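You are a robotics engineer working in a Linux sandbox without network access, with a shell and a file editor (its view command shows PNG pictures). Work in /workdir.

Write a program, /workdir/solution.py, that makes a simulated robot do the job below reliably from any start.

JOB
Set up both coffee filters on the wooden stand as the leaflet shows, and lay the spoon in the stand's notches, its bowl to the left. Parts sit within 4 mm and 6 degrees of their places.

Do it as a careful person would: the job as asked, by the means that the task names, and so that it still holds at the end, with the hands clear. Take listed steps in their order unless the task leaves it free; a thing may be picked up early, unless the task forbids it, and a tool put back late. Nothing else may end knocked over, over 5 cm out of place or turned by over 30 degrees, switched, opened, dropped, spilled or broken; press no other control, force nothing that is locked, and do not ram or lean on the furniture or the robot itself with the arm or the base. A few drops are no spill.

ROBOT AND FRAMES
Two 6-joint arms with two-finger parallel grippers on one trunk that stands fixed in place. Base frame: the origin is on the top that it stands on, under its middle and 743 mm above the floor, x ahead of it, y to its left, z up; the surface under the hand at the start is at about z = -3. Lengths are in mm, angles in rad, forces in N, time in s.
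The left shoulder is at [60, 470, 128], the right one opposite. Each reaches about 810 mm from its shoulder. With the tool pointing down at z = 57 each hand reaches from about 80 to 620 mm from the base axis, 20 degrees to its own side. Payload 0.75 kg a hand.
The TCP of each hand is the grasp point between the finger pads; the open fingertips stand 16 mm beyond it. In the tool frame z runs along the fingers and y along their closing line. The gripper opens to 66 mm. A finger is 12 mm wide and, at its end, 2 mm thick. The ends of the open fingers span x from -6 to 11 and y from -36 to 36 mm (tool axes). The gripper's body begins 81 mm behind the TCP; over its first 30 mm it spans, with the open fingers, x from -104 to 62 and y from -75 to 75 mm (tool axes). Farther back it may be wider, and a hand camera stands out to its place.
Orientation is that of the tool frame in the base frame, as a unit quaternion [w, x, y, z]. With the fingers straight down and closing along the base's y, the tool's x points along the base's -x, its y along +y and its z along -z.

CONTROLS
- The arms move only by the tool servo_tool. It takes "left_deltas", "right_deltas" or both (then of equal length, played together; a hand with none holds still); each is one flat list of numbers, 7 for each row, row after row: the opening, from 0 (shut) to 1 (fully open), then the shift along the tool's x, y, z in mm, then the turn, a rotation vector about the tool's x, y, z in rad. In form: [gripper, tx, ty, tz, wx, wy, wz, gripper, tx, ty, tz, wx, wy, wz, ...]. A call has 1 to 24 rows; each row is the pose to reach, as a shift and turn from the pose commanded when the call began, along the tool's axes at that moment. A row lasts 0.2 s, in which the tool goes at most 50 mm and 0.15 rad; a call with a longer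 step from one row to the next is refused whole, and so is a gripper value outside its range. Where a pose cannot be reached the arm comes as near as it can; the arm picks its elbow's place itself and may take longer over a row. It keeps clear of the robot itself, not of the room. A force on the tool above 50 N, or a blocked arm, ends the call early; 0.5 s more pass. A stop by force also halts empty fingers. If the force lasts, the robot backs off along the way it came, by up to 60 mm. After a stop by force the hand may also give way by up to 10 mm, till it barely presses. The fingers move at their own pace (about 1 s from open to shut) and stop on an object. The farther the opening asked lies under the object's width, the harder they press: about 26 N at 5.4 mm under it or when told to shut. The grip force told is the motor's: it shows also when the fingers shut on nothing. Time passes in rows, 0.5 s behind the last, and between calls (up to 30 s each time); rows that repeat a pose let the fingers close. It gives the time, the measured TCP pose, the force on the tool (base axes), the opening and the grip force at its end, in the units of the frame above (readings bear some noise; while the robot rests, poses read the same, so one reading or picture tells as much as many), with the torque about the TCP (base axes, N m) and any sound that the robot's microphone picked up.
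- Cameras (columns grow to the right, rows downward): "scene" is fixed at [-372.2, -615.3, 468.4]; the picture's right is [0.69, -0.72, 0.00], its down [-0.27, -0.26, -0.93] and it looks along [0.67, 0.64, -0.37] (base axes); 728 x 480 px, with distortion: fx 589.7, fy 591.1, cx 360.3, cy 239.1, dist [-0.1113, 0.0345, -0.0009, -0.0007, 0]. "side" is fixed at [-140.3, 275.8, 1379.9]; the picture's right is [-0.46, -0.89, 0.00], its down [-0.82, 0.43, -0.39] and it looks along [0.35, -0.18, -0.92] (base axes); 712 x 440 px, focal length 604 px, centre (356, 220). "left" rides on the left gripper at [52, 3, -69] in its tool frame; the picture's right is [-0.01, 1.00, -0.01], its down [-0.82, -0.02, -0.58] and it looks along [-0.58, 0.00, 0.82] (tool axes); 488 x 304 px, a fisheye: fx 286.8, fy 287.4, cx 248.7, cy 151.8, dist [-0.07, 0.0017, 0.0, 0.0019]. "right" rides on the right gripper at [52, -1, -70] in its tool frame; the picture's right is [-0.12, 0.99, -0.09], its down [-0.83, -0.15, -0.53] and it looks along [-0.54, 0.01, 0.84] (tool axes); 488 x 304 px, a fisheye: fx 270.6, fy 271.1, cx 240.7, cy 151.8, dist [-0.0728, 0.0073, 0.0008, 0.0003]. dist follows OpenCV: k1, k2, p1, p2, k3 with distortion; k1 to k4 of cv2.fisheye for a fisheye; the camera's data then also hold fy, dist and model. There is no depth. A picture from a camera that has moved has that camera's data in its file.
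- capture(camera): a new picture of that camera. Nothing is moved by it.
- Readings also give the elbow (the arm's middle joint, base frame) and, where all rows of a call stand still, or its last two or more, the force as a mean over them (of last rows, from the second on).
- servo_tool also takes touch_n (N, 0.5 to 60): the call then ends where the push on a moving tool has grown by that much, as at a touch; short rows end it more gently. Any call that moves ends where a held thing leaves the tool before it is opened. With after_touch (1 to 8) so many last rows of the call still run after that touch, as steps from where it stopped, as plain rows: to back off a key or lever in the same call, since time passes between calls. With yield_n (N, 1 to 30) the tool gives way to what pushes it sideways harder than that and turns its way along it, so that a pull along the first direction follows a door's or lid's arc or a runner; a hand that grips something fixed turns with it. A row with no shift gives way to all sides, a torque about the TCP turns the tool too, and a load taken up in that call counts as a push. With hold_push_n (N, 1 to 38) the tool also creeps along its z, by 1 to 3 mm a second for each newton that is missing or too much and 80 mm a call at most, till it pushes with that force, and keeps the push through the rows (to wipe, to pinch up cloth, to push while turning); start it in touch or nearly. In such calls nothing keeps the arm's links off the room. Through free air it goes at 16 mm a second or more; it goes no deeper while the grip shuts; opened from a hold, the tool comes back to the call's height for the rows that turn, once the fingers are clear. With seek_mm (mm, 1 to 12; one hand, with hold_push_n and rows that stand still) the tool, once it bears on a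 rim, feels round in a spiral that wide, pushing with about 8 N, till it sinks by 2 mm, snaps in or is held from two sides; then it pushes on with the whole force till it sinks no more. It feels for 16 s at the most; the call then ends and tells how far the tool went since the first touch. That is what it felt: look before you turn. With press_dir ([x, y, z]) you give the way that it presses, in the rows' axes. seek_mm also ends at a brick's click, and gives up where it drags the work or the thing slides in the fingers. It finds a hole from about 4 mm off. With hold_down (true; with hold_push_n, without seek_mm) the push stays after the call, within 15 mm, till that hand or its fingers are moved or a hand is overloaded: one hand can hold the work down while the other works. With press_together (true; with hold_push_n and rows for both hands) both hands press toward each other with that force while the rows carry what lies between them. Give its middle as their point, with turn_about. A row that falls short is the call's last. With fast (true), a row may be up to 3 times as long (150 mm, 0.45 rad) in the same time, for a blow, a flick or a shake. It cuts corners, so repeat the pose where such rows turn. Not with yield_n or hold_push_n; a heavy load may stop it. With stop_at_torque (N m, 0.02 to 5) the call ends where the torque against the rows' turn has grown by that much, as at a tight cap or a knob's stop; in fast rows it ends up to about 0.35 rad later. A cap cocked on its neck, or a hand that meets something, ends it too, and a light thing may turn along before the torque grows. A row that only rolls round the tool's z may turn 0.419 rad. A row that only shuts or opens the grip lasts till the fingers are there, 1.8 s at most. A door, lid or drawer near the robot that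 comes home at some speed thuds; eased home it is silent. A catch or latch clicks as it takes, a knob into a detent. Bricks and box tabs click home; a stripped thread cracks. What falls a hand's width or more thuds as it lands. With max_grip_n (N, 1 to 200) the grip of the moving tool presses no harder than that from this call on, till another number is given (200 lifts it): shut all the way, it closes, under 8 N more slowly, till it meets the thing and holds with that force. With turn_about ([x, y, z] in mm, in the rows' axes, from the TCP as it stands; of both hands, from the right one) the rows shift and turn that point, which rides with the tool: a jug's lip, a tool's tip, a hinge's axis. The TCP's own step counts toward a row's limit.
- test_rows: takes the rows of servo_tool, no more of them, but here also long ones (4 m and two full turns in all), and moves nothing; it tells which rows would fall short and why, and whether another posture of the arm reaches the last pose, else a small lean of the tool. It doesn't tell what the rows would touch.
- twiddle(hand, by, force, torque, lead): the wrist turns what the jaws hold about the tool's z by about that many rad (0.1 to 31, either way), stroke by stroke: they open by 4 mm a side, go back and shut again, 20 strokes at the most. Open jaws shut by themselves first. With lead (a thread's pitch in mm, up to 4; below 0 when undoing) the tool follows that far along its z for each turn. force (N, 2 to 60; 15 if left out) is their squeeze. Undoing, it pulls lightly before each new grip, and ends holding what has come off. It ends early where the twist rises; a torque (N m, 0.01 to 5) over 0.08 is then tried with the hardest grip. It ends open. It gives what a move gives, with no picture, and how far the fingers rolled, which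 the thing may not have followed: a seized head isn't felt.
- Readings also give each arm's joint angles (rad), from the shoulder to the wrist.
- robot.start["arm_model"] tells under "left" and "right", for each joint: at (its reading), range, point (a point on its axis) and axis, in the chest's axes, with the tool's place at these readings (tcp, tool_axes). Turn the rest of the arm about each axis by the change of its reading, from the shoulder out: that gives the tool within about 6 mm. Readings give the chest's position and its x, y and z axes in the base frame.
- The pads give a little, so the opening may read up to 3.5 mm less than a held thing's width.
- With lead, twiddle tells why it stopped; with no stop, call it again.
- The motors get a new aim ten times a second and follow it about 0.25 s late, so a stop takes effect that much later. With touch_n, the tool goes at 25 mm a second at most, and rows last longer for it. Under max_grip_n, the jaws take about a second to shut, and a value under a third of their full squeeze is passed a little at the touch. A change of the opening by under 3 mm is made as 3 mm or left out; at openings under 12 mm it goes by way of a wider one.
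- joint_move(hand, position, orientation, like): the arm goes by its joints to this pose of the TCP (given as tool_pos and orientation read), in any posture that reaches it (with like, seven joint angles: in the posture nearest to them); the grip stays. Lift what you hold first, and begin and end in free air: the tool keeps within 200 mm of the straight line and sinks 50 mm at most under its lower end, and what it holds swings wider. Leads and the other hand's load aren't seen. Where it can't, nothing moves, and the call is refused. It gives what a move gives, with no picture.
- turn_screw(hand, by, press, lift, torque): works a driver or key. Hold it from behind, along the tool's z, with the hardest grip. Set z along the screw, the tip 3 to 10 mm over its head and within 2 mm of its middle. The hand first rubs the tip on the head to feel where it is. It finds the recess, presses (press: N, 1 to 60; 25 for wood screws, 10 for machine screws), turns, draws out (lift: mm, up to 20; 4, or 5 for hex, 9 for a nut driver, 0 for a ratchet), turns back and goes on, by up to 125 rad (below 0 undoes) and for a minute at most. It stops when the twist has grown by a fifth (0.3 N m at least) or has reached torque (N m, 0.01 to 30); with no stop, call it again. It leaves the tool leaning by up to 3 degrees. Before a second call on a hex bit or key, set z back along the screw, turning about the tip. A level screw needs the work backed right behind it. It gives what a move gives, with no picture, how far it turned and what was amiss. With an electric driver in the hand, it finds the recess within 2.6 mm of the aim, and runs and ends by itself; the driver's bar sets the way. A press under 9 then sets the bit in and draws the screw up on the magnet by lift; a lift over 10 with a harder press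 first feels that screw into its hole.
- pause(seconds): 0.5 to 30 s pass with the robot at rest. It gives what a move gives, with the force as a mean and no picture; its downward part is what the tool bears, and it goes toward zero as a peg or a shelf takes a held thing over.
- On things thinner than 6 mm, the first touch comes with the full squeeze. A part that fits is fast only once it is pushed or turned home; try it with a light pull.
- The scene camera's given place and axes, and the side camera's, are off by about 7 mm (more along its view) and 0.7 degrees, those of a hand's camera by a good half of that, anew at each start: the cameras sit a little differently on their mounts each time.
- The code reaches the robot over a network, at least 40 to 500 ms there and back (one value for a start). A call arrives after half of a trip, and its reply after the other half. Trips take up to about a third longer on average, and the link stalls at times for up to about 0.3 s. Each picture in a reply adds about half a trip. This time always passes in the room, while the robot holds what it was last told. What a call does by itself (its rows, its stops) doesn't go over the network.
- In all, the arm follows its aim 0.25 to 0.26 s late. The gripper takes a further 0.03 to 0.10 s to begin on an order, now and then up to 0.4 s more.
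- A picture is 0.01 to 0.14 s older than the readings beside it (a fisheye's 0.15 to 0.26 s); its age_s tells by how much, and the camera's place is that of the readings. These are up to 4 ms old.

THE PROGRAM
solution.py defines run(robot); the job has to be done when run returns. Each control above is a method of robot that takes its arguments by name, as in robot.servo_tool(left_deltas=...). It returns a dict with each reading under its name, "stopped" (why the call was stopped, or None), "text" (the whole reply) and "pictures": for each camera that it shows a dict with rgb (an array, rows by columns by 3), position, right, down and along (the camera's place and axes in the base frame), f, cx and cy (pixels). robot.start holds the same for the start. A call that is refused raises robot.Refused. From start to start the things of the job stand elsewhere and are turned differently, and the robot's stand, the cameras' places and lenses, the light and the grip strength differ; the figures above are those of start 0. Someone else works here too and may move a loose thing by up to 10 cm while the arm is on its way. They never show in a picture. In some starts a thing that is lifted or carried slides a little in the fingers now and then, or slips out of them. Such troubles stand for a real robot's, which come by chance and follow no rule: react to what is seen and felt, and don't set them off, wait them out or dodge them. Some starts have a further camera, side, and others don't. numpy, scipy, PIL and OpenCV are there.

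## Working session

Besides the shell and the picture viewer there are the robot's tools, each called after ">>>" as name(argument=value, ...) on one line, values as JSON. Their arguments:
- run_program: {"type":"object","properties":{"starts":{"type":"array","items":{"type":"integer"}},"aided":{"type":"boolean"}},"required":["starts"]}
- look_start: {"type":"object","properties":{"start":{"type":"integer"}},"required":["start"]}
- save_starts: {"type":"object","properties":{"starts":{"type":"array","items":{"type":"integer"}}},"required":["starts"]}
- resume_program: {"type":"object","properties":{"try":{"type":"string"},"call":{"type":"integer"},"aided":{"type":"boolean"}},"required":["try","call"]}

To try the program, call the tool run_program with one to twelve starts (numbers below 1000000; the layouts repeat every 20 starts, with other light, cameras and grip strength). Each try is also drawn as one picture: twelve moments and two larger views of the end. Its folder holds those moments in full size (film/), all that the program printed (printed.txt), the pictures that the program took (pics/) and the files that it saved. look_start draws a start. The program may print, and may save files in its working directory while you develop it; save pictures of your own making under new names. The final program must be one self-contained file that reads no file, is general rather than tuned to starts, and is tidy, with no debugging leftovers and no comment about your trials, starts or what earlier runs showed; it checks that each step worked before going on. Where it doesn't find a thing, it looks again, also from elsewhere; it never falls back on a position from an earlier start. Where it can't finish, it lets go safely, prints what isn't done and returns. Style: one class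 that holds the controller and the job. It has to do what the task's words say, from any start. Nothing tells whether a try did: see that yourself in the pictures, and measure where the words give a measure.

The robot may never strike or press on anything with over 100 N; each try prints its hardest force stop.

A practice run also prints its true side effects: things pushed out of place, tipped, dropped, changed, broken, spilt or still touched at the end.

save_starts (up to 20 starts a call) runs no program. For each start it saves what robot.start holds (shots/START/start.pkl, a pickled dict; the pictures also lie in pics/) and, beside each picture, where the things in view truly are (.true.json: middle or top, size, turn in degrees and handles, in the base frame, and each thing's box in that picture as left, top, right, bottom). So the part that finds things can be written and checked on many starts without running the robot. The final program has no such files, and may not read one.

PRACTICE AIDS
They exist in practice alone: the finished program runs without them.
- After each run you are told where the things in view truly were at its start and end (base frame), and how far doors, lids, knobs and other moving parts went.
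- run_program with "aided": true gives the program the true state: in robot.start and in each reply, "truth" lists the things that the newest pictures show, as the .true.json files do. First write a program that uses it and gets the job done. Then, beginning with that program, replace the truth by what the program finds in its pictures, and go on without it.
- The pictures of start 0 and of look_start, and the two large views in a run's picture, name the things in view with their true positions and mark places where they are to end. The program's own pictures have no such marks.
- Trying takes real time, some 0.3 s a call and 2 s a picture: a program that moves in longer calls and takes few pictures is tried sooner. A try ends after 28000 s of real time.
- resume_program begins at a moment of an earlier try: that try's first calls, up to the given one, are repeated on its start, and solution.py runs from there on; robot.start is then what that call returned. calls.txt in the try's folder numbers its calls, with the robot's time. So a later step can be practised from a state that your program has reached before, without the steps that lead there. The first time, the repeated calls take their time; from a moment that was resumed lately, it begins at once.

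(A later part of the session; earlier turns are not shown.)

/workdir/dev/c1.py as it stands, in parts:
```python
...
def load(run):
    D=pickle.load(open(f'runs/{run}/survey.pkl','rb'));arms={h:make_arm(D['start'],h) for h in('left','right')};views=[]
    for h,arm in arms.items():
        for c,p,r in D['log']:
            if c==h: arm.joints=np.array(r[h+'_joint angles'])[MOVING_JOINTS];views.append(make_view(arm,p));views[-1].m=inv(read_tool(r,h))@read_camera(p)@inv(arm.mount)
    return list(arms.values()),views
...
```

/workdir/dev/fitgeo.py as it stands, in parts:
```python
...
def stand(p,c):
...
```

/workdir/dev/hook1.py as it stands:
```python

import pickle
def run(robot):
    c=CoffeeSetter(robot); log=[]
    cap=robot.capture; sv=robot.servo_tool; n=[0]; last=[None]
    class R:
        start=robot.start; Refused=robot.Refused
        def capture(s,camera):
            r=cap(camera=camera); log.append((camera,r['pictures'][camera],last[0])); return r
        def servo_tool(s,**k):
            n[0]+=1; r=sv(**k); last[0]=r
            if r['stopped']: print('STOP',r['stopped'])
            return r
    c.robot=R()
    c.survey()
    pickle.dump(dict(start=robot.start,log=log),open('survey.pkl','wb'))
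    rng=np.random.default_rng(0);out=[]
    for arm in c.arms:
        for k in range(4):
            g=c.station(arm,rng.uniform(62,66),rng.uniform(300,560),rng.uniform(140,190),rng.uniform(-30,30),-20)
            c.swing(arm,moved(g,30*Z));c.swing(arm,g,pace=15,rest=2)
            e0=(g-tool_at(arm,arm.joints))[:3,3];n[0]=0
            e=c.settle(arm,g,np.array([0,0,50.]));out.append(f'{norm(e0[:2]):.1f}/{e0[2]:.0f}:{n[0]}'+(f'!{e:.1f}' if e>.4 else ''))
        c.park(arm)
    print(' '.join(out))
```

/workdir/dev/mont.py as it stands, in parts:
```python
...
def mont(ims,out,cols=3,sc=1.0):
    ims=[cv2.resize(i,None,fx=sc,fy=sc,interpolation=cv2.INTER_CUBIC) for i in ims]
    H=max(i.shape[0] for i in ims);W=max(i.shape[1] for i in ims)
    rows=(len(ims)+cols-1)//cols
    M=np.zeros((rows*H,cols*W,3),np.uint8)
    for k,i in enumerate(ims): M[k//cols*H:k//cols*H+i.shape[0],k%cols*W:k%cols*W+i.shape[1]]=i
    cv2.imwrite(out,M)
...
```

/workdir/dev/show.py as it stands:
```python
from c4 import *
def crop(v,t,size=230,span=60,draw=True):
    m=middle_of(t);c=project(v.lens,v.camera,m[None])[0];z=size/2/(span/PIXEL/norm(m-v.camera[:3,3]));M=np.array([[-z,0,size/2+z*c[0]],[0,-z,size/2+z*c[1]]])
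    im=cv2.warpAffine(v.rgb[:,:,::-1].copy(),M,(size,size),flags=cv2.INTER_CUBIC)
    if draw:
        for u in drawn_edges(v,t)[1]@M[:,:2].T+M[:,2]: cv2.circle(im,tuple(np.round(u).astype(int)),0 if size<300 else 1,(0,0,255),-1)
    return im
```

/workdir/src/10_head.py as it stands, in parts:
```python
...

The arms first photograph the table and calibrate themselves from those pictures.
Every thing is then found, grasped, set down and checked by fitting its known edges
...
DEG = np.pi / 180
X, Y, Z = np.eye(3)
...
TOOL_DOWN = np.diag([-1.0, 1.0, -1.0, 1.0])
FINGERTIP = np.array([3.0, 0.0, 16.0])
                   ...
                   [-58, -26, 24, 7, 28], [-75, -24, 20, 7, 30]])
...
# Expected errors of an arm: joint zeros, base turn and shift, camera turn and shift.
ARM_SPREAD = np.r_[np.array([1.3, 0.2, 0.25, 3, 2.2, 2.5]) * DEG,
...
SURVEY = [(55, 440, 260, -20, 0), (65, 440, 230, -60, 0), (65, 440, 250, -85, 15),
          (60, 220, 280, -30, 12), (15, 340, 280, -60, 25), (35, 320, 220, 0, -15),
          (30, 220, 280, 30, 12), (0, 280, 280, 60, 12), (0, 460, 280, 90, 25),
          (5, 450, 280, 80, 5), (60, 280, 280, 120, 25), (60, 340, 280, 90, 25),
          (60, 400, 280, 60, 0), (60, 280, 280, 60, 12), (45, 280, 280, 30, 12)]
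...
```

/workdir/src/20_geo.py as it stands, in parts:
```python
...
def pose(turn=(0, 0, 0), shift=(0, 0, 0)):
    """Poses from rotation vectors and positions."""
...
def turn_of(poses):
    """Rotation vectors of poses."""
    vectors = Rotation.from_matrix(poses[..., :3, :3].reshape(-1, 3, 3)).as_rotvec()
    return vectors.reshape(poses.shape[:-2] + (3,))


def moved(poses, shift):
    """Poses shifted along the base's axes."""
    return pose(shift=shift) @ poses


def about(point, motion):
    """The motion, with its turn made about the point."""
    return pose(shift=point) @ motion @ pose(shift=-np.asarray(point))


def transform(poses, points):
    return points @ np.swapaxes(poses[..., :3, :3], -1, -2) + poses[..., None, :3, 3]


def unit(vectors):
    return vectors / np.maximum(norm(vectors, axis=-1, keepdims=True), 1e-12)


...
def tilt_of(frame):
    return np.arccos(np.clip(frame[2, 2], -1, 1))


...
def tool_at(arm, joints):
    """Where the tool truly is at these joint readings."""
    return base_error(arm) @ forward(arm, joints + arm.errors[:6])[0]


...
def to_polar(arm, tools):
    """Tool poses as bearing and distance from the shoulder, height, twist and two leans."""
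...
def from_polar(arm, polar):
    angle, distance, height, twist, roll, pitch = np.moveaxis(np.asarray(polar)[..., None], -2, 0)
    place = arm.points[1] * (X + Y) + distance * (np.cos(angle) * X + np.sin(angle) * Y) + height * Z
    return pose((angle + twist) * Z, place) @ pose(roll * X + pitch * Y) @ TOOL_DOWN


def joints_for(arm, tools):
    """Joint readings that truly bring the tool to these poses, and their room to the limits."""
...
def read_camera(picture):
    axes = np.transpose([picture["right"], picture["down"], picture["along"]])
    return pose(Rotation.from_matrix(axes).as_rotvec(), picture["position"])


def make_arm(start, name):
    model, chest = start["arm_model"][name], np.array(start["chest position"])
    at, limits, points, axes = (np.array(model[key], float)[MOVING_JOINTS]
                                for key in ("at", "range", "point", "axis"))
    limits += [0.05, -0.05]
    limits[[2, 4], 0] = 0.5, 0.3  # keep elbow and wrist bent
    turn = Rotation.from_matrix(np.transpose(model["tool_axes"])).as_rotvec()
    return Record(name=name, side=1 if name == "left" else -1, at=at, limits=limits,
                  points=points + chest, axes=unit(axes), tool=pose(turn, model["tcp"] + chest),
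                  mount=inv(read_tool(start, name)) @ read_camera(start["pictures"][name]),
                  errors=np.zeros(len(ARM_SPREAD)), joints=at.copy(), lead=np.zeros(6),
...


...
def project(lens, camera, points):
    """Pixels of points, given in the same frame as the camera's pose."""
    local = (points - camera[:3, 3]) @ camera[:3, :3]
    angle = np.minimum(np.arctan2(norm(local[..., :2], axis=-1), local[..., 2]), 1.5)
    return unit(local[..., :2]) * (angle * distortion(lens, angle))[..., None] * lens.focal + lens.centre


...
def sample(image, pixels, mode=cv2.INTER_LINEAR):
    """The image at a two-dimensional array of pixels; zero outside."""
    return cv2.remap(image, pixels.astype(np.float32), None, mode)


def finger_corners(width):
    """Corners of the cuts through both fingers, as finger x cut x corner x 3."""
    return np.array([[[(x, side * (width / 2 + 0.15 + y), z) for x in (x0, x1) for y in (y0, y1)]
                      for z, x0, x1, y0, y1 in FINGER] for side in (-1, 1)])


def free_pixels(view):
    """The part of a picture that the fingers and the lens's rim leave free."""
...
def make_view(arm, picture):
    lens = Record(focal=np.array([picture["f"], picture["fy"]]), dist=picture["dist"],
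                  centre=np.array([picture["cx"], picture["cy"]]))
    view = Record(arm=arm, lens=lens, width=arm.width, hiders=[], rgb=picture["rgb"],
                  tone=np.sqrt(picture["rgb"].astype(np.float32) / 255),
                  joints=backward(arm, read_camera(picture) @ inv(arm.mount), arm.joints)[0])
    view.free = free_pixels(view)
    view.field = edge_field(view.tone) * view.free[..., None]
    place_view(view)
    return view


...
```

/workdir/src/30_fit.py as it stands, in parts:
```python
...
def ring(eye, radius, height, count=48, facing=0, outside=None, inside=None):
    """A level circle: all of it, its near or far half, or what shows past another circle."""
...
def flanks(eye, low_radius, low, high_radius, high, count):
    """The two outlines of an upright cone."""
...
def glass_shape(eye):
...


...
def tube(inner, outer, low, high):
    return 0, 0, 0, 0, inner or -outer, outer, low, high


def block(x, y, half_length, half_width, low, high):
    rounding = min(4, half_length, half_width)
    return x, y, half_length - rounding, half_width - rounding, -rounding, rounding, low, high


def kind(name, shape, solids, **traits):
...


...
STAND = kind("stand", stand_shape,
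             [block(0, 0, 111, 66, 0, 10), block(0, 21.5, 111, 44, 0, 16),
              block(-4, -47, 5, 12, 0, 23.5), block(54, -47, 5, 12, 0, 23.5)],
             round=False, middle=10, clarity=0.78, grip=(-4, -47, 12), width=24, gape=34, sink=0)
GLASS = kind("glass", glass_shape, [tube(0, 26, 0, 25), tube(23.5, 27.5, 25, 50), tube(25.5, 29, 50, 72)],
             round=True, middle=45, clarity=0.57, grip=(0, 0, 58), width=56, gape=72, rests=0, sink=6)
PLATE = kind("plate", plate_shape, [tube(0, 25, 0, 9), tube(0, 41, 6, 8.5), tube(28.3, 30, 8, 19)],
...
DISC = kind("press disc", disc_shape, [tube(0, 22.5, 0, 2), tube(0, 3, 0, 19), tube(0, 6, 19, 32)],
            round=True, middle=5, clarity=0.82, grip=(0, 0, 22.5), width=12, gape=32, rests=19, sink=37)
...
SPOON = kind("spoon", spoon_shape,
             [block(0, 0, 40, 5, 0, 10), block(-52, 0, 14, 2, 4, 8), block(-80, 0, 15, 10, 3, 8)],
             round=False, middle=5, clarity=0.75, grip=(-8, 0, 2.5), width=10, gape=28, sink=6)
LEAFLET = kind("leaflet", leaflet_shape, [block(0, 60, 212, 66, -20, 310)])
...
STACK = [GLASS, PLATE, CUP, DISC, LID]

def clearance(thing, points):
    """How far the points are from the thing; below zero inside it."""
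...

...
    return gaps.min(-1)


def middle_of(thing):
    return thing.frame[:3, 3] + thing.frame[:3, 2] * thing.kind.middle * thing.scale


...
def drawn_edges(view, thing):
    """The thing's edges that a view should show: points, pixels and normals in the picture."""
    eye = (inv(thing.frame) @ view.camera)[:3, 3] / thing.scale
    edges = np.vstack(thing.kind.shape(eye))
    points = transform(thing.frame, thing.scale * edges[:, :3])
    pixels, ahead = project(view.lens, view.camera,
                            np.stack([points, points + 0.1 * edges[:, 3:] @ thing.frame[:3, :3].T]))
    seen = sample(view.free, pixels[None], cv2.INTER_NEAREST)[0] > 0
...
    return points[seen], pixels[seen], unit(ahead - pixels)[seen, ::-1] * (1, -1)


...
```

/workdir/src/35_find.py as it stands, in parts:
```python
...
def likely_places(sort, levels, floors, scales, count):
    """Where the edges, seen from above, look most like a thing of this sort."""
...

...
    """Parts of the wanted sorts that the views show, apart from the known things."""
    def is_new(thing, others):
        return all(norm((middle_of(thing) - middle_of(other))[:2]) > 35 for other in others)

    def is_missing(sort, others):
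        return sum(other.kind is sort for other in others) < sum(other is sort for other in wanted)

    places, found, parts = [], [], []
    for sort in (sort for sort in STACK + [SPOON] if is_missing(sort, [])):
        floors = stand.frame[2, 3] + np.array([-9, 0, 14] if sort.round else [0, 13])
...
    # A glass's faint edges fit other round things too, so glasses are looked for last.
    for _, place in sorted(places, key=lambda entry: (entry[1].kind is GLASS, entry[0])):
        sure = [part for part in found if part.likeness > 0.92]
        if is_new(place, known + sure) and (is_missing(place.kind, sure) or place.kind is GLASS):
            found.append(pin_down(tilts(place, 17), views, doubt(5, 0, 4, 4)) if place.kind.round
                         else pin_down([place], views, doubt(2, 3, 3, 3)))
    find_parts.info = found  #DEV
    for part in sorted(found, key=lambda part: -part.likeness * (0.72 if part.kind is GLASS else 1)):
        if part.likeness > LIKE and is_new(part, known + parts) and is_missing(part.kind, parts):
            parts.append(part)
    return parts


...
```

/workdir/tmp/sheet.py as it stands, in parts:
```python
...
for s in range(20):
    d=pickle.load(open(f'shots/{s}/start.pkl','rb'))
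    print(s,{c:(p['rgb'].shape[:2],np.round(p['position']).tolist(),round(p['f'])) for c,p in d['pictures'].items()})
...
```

View /workdir/tmp/m.png

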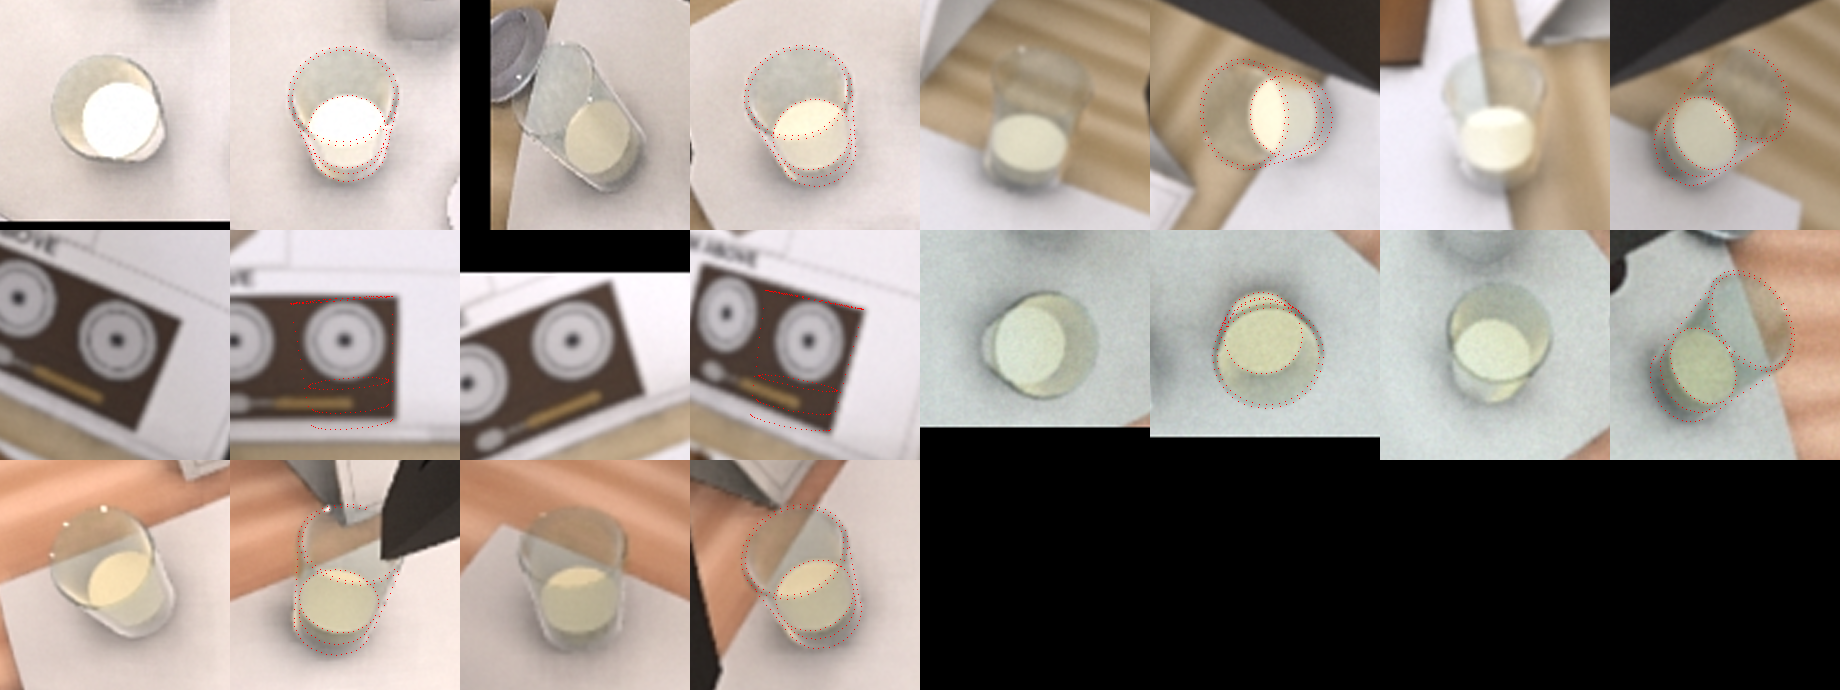

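```bash
cd /workdir && python3 - <<'EOF'
s=open('src/30_fit.py').read()
s=s.replace('''    return [ring(eye, 29, 72), ring(eye, 26.8, 72), ring(eye, 24, 0, facing=1),
            flanks(eye, 24, 0, 29, 72, 10), ring(eye, 23.3, 22.7, facing=-1),
            ring(eye, 23.3, 22.7, facing=1), ring(eye, 22.1, 9, facing=1)]''','''    return [ring(eye, 29, 72, 40), ring(eye, 26.8, 72, 40), ring(eye, 24, 0, facing=1),
            flanks(eye, 24, 0, 29, 72, 10), ring(eye, 23.3, 22.7, 96), ring(eye, 22.1, 9, 32, facing=1)]''').replace('clarity=0.5,','clarity=0.57,')
s=s.replace('''    return Record(name=name, shape=shape, solids=np.array(solids, float), **traits)''','''    solids = np.array(solids, float)
    angles = (np.arange(12) + 0.5) * 30 * DEG
    hull = np.array([(*(solid[:2] + np.sign(way) * solid[2:4] + way * solid[5]), z) for solid in solids
                     for way in np.c_[np.cos(angles), np.sin(angles)] for z in solid[6:]])
    return Record(name=name, shape=shape, solids=solids, hull=hull, **traits)''')
s=s.replace('''LEAFLET = kind("leaflet", leaflet_shape, [block(0, 60, 212, 66, -20, 310)])
''','''LEAFLET = kind("leaflet", leaflet_shape, [block(0, 60, 212, 66, -20, 310)])
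SPOON_REST = kind("spoon rest", None, [block(0, 0, 45, 16, -13, -9), block(-29, 0, 5, 12, -13, 6),
                                       block(29, 0, 5, 12, -13, 6)])
ROOM = kind("table and wall", None, [block(0, 0, 1500, 1500, -100, 5), block(0, 300, 1500, 100, 0, 1000)])
TRUNK = kind("trunk", None, [tube(0, 66, -20, 60), tube(0, 48, 60, 110), tube(0, 32, 110, 700)])
SHOULDER = kind("shoulder", None, [block(-50, 0, 162, 110, -20, 20), tube(0, 100, 0, 85), tube(0, 75, 0, 180)])
''')
s=s.replace('''def middle_of(thing):''','''def gap_to(things, points):
    """How near each set of points comes to the things, up to 25 mm."""
    gaps = np.full(points.shape[:-1], 25.0)
    for thing in things:
        hull = transform(thing.frame, thing.scale * thing.kind.hull)
        near = ((points > hull.min(0) - 27) & (points < hull.max(0) + 27)).all(-1)
        gaps[near] = np.minimum(gaps[near], clearance(thing, points[near]))
    return gaps.min(-1)


def middle_of(thing):''')
s=s.replace('''    seen = sample(view.free, pixels[None], cv2.INTER_NEAREST)[0] > 0
''','''    seen = sample(view.free, pixels[None], cv2.INTER_NEAREST)[0] > 0
    if view.hiders:
        sight = unit(view.camera[:3, 3] - points)[:, None] * np.arange(4, 130, 4)[:, None]
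        seen &= gap_to(view.hiders, points[:, None] + sight) > 0.7
''')
open('src/30_fit.py','w').write(s)
s=open('src/20_geo.py').read()
s=s.replace('width=arm.width, rgb=picture["rgb"],','width=arm.width, hiders=[], rgb=picture["rgb"],')
s=s.replace('''                  stuck=np.zeros(6, bool), opening=1.0, width=start[name + "_gripper_width"], load=None)''','''                  opening=FULL_OPENING, width=start[name + "_gripper_width"], load=None, parked=False)''')
open('src/20_geo.py','w').write(s)
s=open('src/35_find.py').read()
s=s.replace('''def find_parts(wanted, views, levels, stand, known):''','''def find_parts(wanted, views, levels, stand, known, fixtures):''')
s=s.replace('''        places += enumerate(likely_places(sort, levels, floors, [stand.scale], 14 if sort.round else 3))''','''        likely = likely_places(sort, levels, floors, [stand.scale], 16 if sort.round else 4)
        places += enumerate(place for place in likely if gap_to(fixtures, middle_of(place)[None] + 15 * Z) > 0)''')
open('src/35_find.py','w').write(s)
s=open('src/10_head.py').read()
s=s.replace("# Expected errors","""# The rest of the hand, as boxes in the tool's frame: rail, two cameras, wrist.
HAND = [((-32, 25), (-75, 75), (-99, -75)), ((30, 62), (-14, 14), (-92, -68)),
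        ((-104, -32), (-25, 25), (-135, -95)), ((-35, 35), (-35, 35), (-230, -110))]
FULL_OPENING = 66.0
# Expected errors""")
open('src/10_head.py','w').write(s)
EOF
cat > src/50_plan.py <<'EOF'


# ---------------------------------------------------------------- planning

def hand_points(width):
    """Points all over the hand, in the tool's frame."""
    cuts = finger_corners(width)
    cuts = np.concatenate([cuts, (cuts[:, :3] + cuts[:, 1:4]) / 2], 1)
    parts = [cuts, (cuts[:, :, :2] + cuts[:, :, 2:]) / 2]
    for box in HAND:
        parts.append(np.stack(np.meshgrid(*[np.linspace(a, b, (b - a) // 25 + 2) for a, b in box]), -1))
    return np.vstack([part.reshape(-1, 3) for part in parts])


def strain(arm, tools, rise):
    """How awkward each pose is for the arm, also that much higher; infinite out of reach."""
    tools = np.stack([tools, moved(tools, rise * Z)])
    joints, room = joints_for(arm, tools)
    cost = ((np.maximum(62 * DEG - joints[..., 2], 0) / (9 * DEG)) ** 2 + (joints[..., 3] / (25 * DEG)) ** 2
            + (joints[..., 5] / (150 * DEG)) ** 4)
    return np.where((room > 0.02) & (np.abs(to_polar(arm, tools)[..., 3]) < 172 * DEG), cost, np.inf).max(0)


def crowding(tools, width, things, wish=12.0, least=1.0):
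    """How tight it is for the hand to come down to each pose; infinite where it would touch."""
    points = transform(tools, hand_points(width))
    gap = np.min([gap_to(things, points + rise * Z) for rise in (0, 7, 20, 45)], 0)
    return np.where(gap > least, 9 * np.maximum(1 - gap / wish, 0) ** 2, np.inf)


def grasps(part):
    """The ways to hold a part, as tool poses in its frame."""
    turns = (0, np.pi) if any(part.kind.grip[:2]) else (0,)
    return np.array([pose(turn * Z, part.scale * np.array(part.kind.grip) + 3 * abs(np.sin(lean)) * Z)
                     @ pose(lean * Y) @ TOOL_DOWN @ pose(shift=-FINGERTIP)
                     for turn in turns for lean in np.arange(-35, 36, 7) * DEG])


def open_width(part):
    return min(part.kind.gape, FULL_OPENING)


def release_width(part):
    return np.clip(part.scale * part.kind.width + (7 if part.kind in (DISC, SPOON) else 12), 13, FULL_OPENING)


def grip_depth(part):
    """How far the fingertips reach down past the part's top."""
    return (transform(part.frame, part.scale * part.kind.hull)[:, 2].max()
            - transform(part.frame, part.scale * part.kind.grip[2] * Z[None])[0, 2]
            + np.sin(tilt_of(part.frame)) * abs(part.kind.grip[1]))


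def pick_options(arm, part, holds, things):
    """For each hold the best tool pose to take the part, and its cost."""
    tools = part.frame @ (HEADINGS if part.kind.round else HEADINGS[:1]) @ holds[:, None]
    costs = (strain(arm, tools, grip_depth(part) + HOVER) + crowding(tools, open_width(part), things)
             + crowding(tools, open_width(part), [part], 2.5, 0.3) / 3)
    return tools[np.arange(len(holds)), costs.argmin(1)], costs.min(1)


def place_options(arm, part, holds, seat, things):
    """For each hold the best pose of the part on its seat, and its cost.

    A round part may face any way; the spoon may be let go rolled a little, and falls flat.
    """
    rolls = np.array([0, 8, 15, 20, 25, 30] if part.kind is SPOON else [0]) * DEG
    frames = seat @ (HEADINGS if part.kind.round else about(5 * Z, pose(rolls[:, None] * X)))
    tools = frames @ holds[:, None]
    costs = (strain(arm, tools, part.kind.sink + HOVER) + (1 + tools[..., 2, 2]) * 15
             + crowding(tools, release_width(part), things, 5 if part.kind is DISC else 8))
    return frames[costs.argmin(1)], costs.min(1)


def plan_move(arms, part, seat, things):
    """The arm and grasp that best take the part to the seat."""
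    holds, plans = grasps(part), []
    for arm in arms:
        tools, costs = pick_options(arm, part, holds, things)
        if np.isfinite(costs).any():
            costs = costs + place_options(arm, part, holds, seat, things)[1]
        plans.append(Record(arm=arm, hold=inv(part.frame) @ tools[costs.argmin()], cost=costs.min()))
    return min(plans, key=lambda plan: plan.cost)


def viewpoint(arm, thing, things, like, unlike=()):
    """A tool pose for a close look at the thing: turned like one pose, and from elsewhere than some views."""
    leans = pose(np.arange(-36, 37, 12)[:, None] * DEG * Y)
    ahead = np.array([[15, 0, -80], [25, 0, -115], [35, 0, -160]]) * (1.6 if thing.kind is STAND else 1)
    tools = (pose(shift=middle_of(thing)) @ HEADINGS @ leans[:, None] @ TOOL_DOWN @ pose(shift=ahead)[:, None, None])
    sight = (tools @ arm.mount)[..., :3, 3] - middle_of(thing)
    path = middle_of(thing) + sight[..., None, :] * np.linspace(0.3, 1, 8)[:, None]
    costs = (strain(arm, tools, 0) + crowding(tools, FULL_OPENING, things + [thing], 25, 10)
             + 8 * (1 - unit(sight)[..., 2]) + norm(sight, axis=-1) / 30 + 4 * (gap_to(things, path) < 8)
             + norm(turn_of(tools @ inv(like)), axis=-1) / 2)
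    for view in unlike:
        costs += 12 * np.maximum(1 - norm(unit(sight) - unit(view.camera[:3, 3] - middle_of(thing)), axis=-1) / 0.8, 0)
    if not np.isfinite(costs.min()):
        raise RuntimeError(f"the {thing.kind.name} cannot be looked at")
    return tools[np.unravel_index(costs.argmin(), costs.shape)]


def sweep(arm, first, last, pull=0.0):
    """Tool poses round the shoulder between two poses, drawn in by pull and where the arm is short."""
    share = np.linspace(0, 1, 25)[:, None]
    polar = (1 - share) * to_polar(arm, first) + share * to_polar(arm, last)
    polar[:, 1] -= pull * np.sin(np.pi * share[:, 0])
    wrist = from_polar(arm, polar)[:, :3] @ (0, 0, -200, 1) - arm.points[1]
    polar[:, 1] -= np.maximum(norm(wrist[:, :2], axis=1) - np.sqrt(np.maximum(594 ** 2 - wrist[:, 2] ** 2, 0)), 0)
    return from_polar(arm, polar)


def plan_route(arm, goal, points, things):
    """Three legs, up, across and down, that keep the points clear of the things."""
    start, best, least = tool_at(arm, arm.joints), None, np.inf
    for lift, pull in sorted(product((0, 20, 45, 75, 110, 150), (0, 60, 130)), key=sum):
        if lift + pull >= least:
            break
        top = max(start[2, 3], goal[2, 3]) + lift
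        high = [moved(tool, (top - tool[2, 3]) * Z) for tool in (start, goal)]
        legs = np.array([sweep(arm, start, high[0]), sweep(arm, *high, pull), sweep(arm, high[1], goal)])
        gaps = gap_to(things, transform(legs, points))
        cost = lift + pull + 2 * ((25 - gaps.min(1)) ** 2).sum() + 0.2 * ((25 - gaps[1]) ** 2).sum()
        if cost < least and min(gaps[0, -1], gaps[1:].min()) > 0 and joints_for(arm, legs)[1].min() > -0.04:
            best, least = legs, cost
    if best is None:
        raise RuntimeError("there is no free way for the hand")
    return best


def timed(arm, tools, pace):
    """Joint rows along the poses, easing in and out, at most pace mm a row."""
    joints = joints_for(arm, tools)[0]
    stretch = np.abs(np.diff(joints[:, 2])) / np.sin(np.clip(joints[1:, 2] - 0.2, 0.2, np.pi / 2))
    steps = np.max([norm(np.diff(tools[:, :3, 3], axis=0), axis=1), 300 * stretch,
                    330 * norm(turn_of(tools[1:] @ inv(tools[:-1])), axis=1)], 0)
    gone = np.r_[0, np.cumsum(steps)]
    rows = int(np.ceil(gone[-1] / pace * np.pi / 2 + min(gone[-1] / 10, 2)))
    marks = gone[-1] * (1 - np.cos(np.linspace(0, np.pi, rows + 1)[1:])) / 2
    return np.transpose([np.interp(marks, gone, column) for column in joints.T])
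EOF
cat >> src/10_head.py <<'EOF'
HOVER = 22.0  # how far over a thing free travel ends
EOF
cat >> src/20_geo.py <<'EOF'


HEADINGS = pose(np.arange(0, 360, 15)[:, None] * DEG * Z)
EOF
./mk dev/hook1.py
cat > dev/design.py <<'EOF'
from show import *
arms,views,P=pickle.load(open(f'tmp/009_start0.pkl','rb'));arm=arms[1];v=views[20];arm.errors[:]=0
M=pose(-35*DEG*Y,(52,0,-70))@pose(90*DEG*Z);arm.mount=M;free=free_pixels(v).astype(np.float32);free=cv2.erode(free,np.ones((31,31)),borderValue=0)
gx,gy=np.meshgrid(np.arange(-60,620,15.),np.arange(-600,120,15.));P=np.dstack([gx,gy,0*gx+20])
W=(np.hypot(gx-60,gy+470)>110)&(np.hypot(gx,gy)>70)&~((gx<150)&(gy<-370))&~((gx>520)&(gy>-150))
W=W*np.where(gy>0,.3,1)*np.where((gy<-530)|(gx>560),.4,1)
obs=[Record(kind=LEAFLET,frame=pose(-90*DEG*Z,(345,y,0))@pose(-30*DEG*X),scale=1) for y in(-130,130)]+[Record(kind=ROOM,frame=pose(-90*DEG*Z,(335,0,0)),scale=1),Record(kind=TRUNK,frame=np.eye(4),scale=1.5),Record(kind=SHOULDER,frame=pose(shift=(60,-470,0)),scale=1.3)]
C=np.array([(a*DEG,r,z,t*DEG,0,p*DEG) for a in range(0,81,10) for r in(220,260,300,340,380,420,460) for z in(180,230,280) for t in range(-120,121,30) for p in(-15,0,12,25)])
def rate(C):
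    T=from_polar(arm,C);q,room=joints_for(arm,T);return T,(room>.08)&(q[:,2]>58*DEG)&(gap_to(obs,transform(T,hand_points(66)))>24)
def cover(T):
    cov=[]
    for t in T:
        c=t@M;d=P-c[:3,3];n=norm(d,axis=-1);cov.append(sample(free,project(v.lens,c,P))*np.minimum(1,300/n)*(-d[...,2]/n)*(-d[...,2]/n>.6))
    return np.array(cov,np.float32)
S=np.array([(a*DEG,r,z,t*DEG,0,p*DEG) for a,r,z,t,p in SURVEY]);TS,ok=rate(S);print([s for s,o in zip(SURVEY,ok) if not o])
def rep(c): tot=c.sum(0);print(np.percentile(tot[W>.9],[0,2,10,50]),np.percentile((c>0).sum(0)[W>.9],[0,2,10,50]))
rep(cover(TS));print([gap_to(obs,transform(sweep(arm,a,b),hand_points(66))).min().round().item() for a,b in zip(TS,TS[1:])])
if not ok.all():
    T,okc=rate(C);C,T=C[okc],T[okc];cov=cover(T);base=cover(TS[ok]);N=16-ok.sum();sel=[]
    f=lambda tot:((1-np.exp(-tot/.8))*W).sum((-1,-2))
    for k in range(N*4):
        if k>=N: sel.pop(0)
        sel.append(int(f(base.sum(0)+cov[sel].sum(0)+cov).argmax()))
    for s in sel: print((C[s]/[DEG,1,1,DEG,DEG,DEG]).round())
    rep(np.r_[base,cov[sel]])
# fixtures on the scene pictures
ims=[]
for s in(4,7):
    p=pickle.load(open(f'shots/{s}/start.pkl','rb'))['pictures']['scene'];c=inv(read_camera(p));im=cv2.resize(p['rgb'][:,:,::-1],None,fx=1.3,fy=1.3)
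    for k,o in((TRUNK,(0,0,0)),(SHOULDER,(60,-470,0)),(SHOULDER,(60,470,0))):
        u=cv2.projectPoints(k.hull+o,turn_of(c),c[:3,3],np.array([[p['f'],0,p['cx']],[0,p.get('fy',p['f']),p['cy']],[0,0,1]]),np.array(p.get('dist',[0.]*5)))[0][:,0]*1.3
        for r in u.reshape(-1,12,2,2)[:,:,1]: cv2.polylines(im,[np.int32(np.clip(r,-3000,3000))],True,(0,255,0))
    ims.append(im)
mont(ims,'tmp/m.png',2)
EOF
python3 dev/design.py
```

```text
[(15, 340, 280, -60, 25), (0, 460, 280, 90, 25), (5, 450, 280, 80, 5)]
[0.89 1.31 1.97 3.87] [2. 3. 3. 6.]
[25.0, 25.0, 25.0, 22.0, 20.0, 25.0, 25.0, -4.0, -4.0, -4.0, 25.0, 25.0, 25.0, 25.0]
[ 10. 340. 280. -60.   0.  12.]
[ 20. 340. 280. -60.   0.  12.]
[ 20. 380. 280. -60.   0. -15.]
[ 80. 220. 280. 120.   0.  25.]
[0.89 1.67 2.37 3.93] [2. 3. 4. 6.]
```

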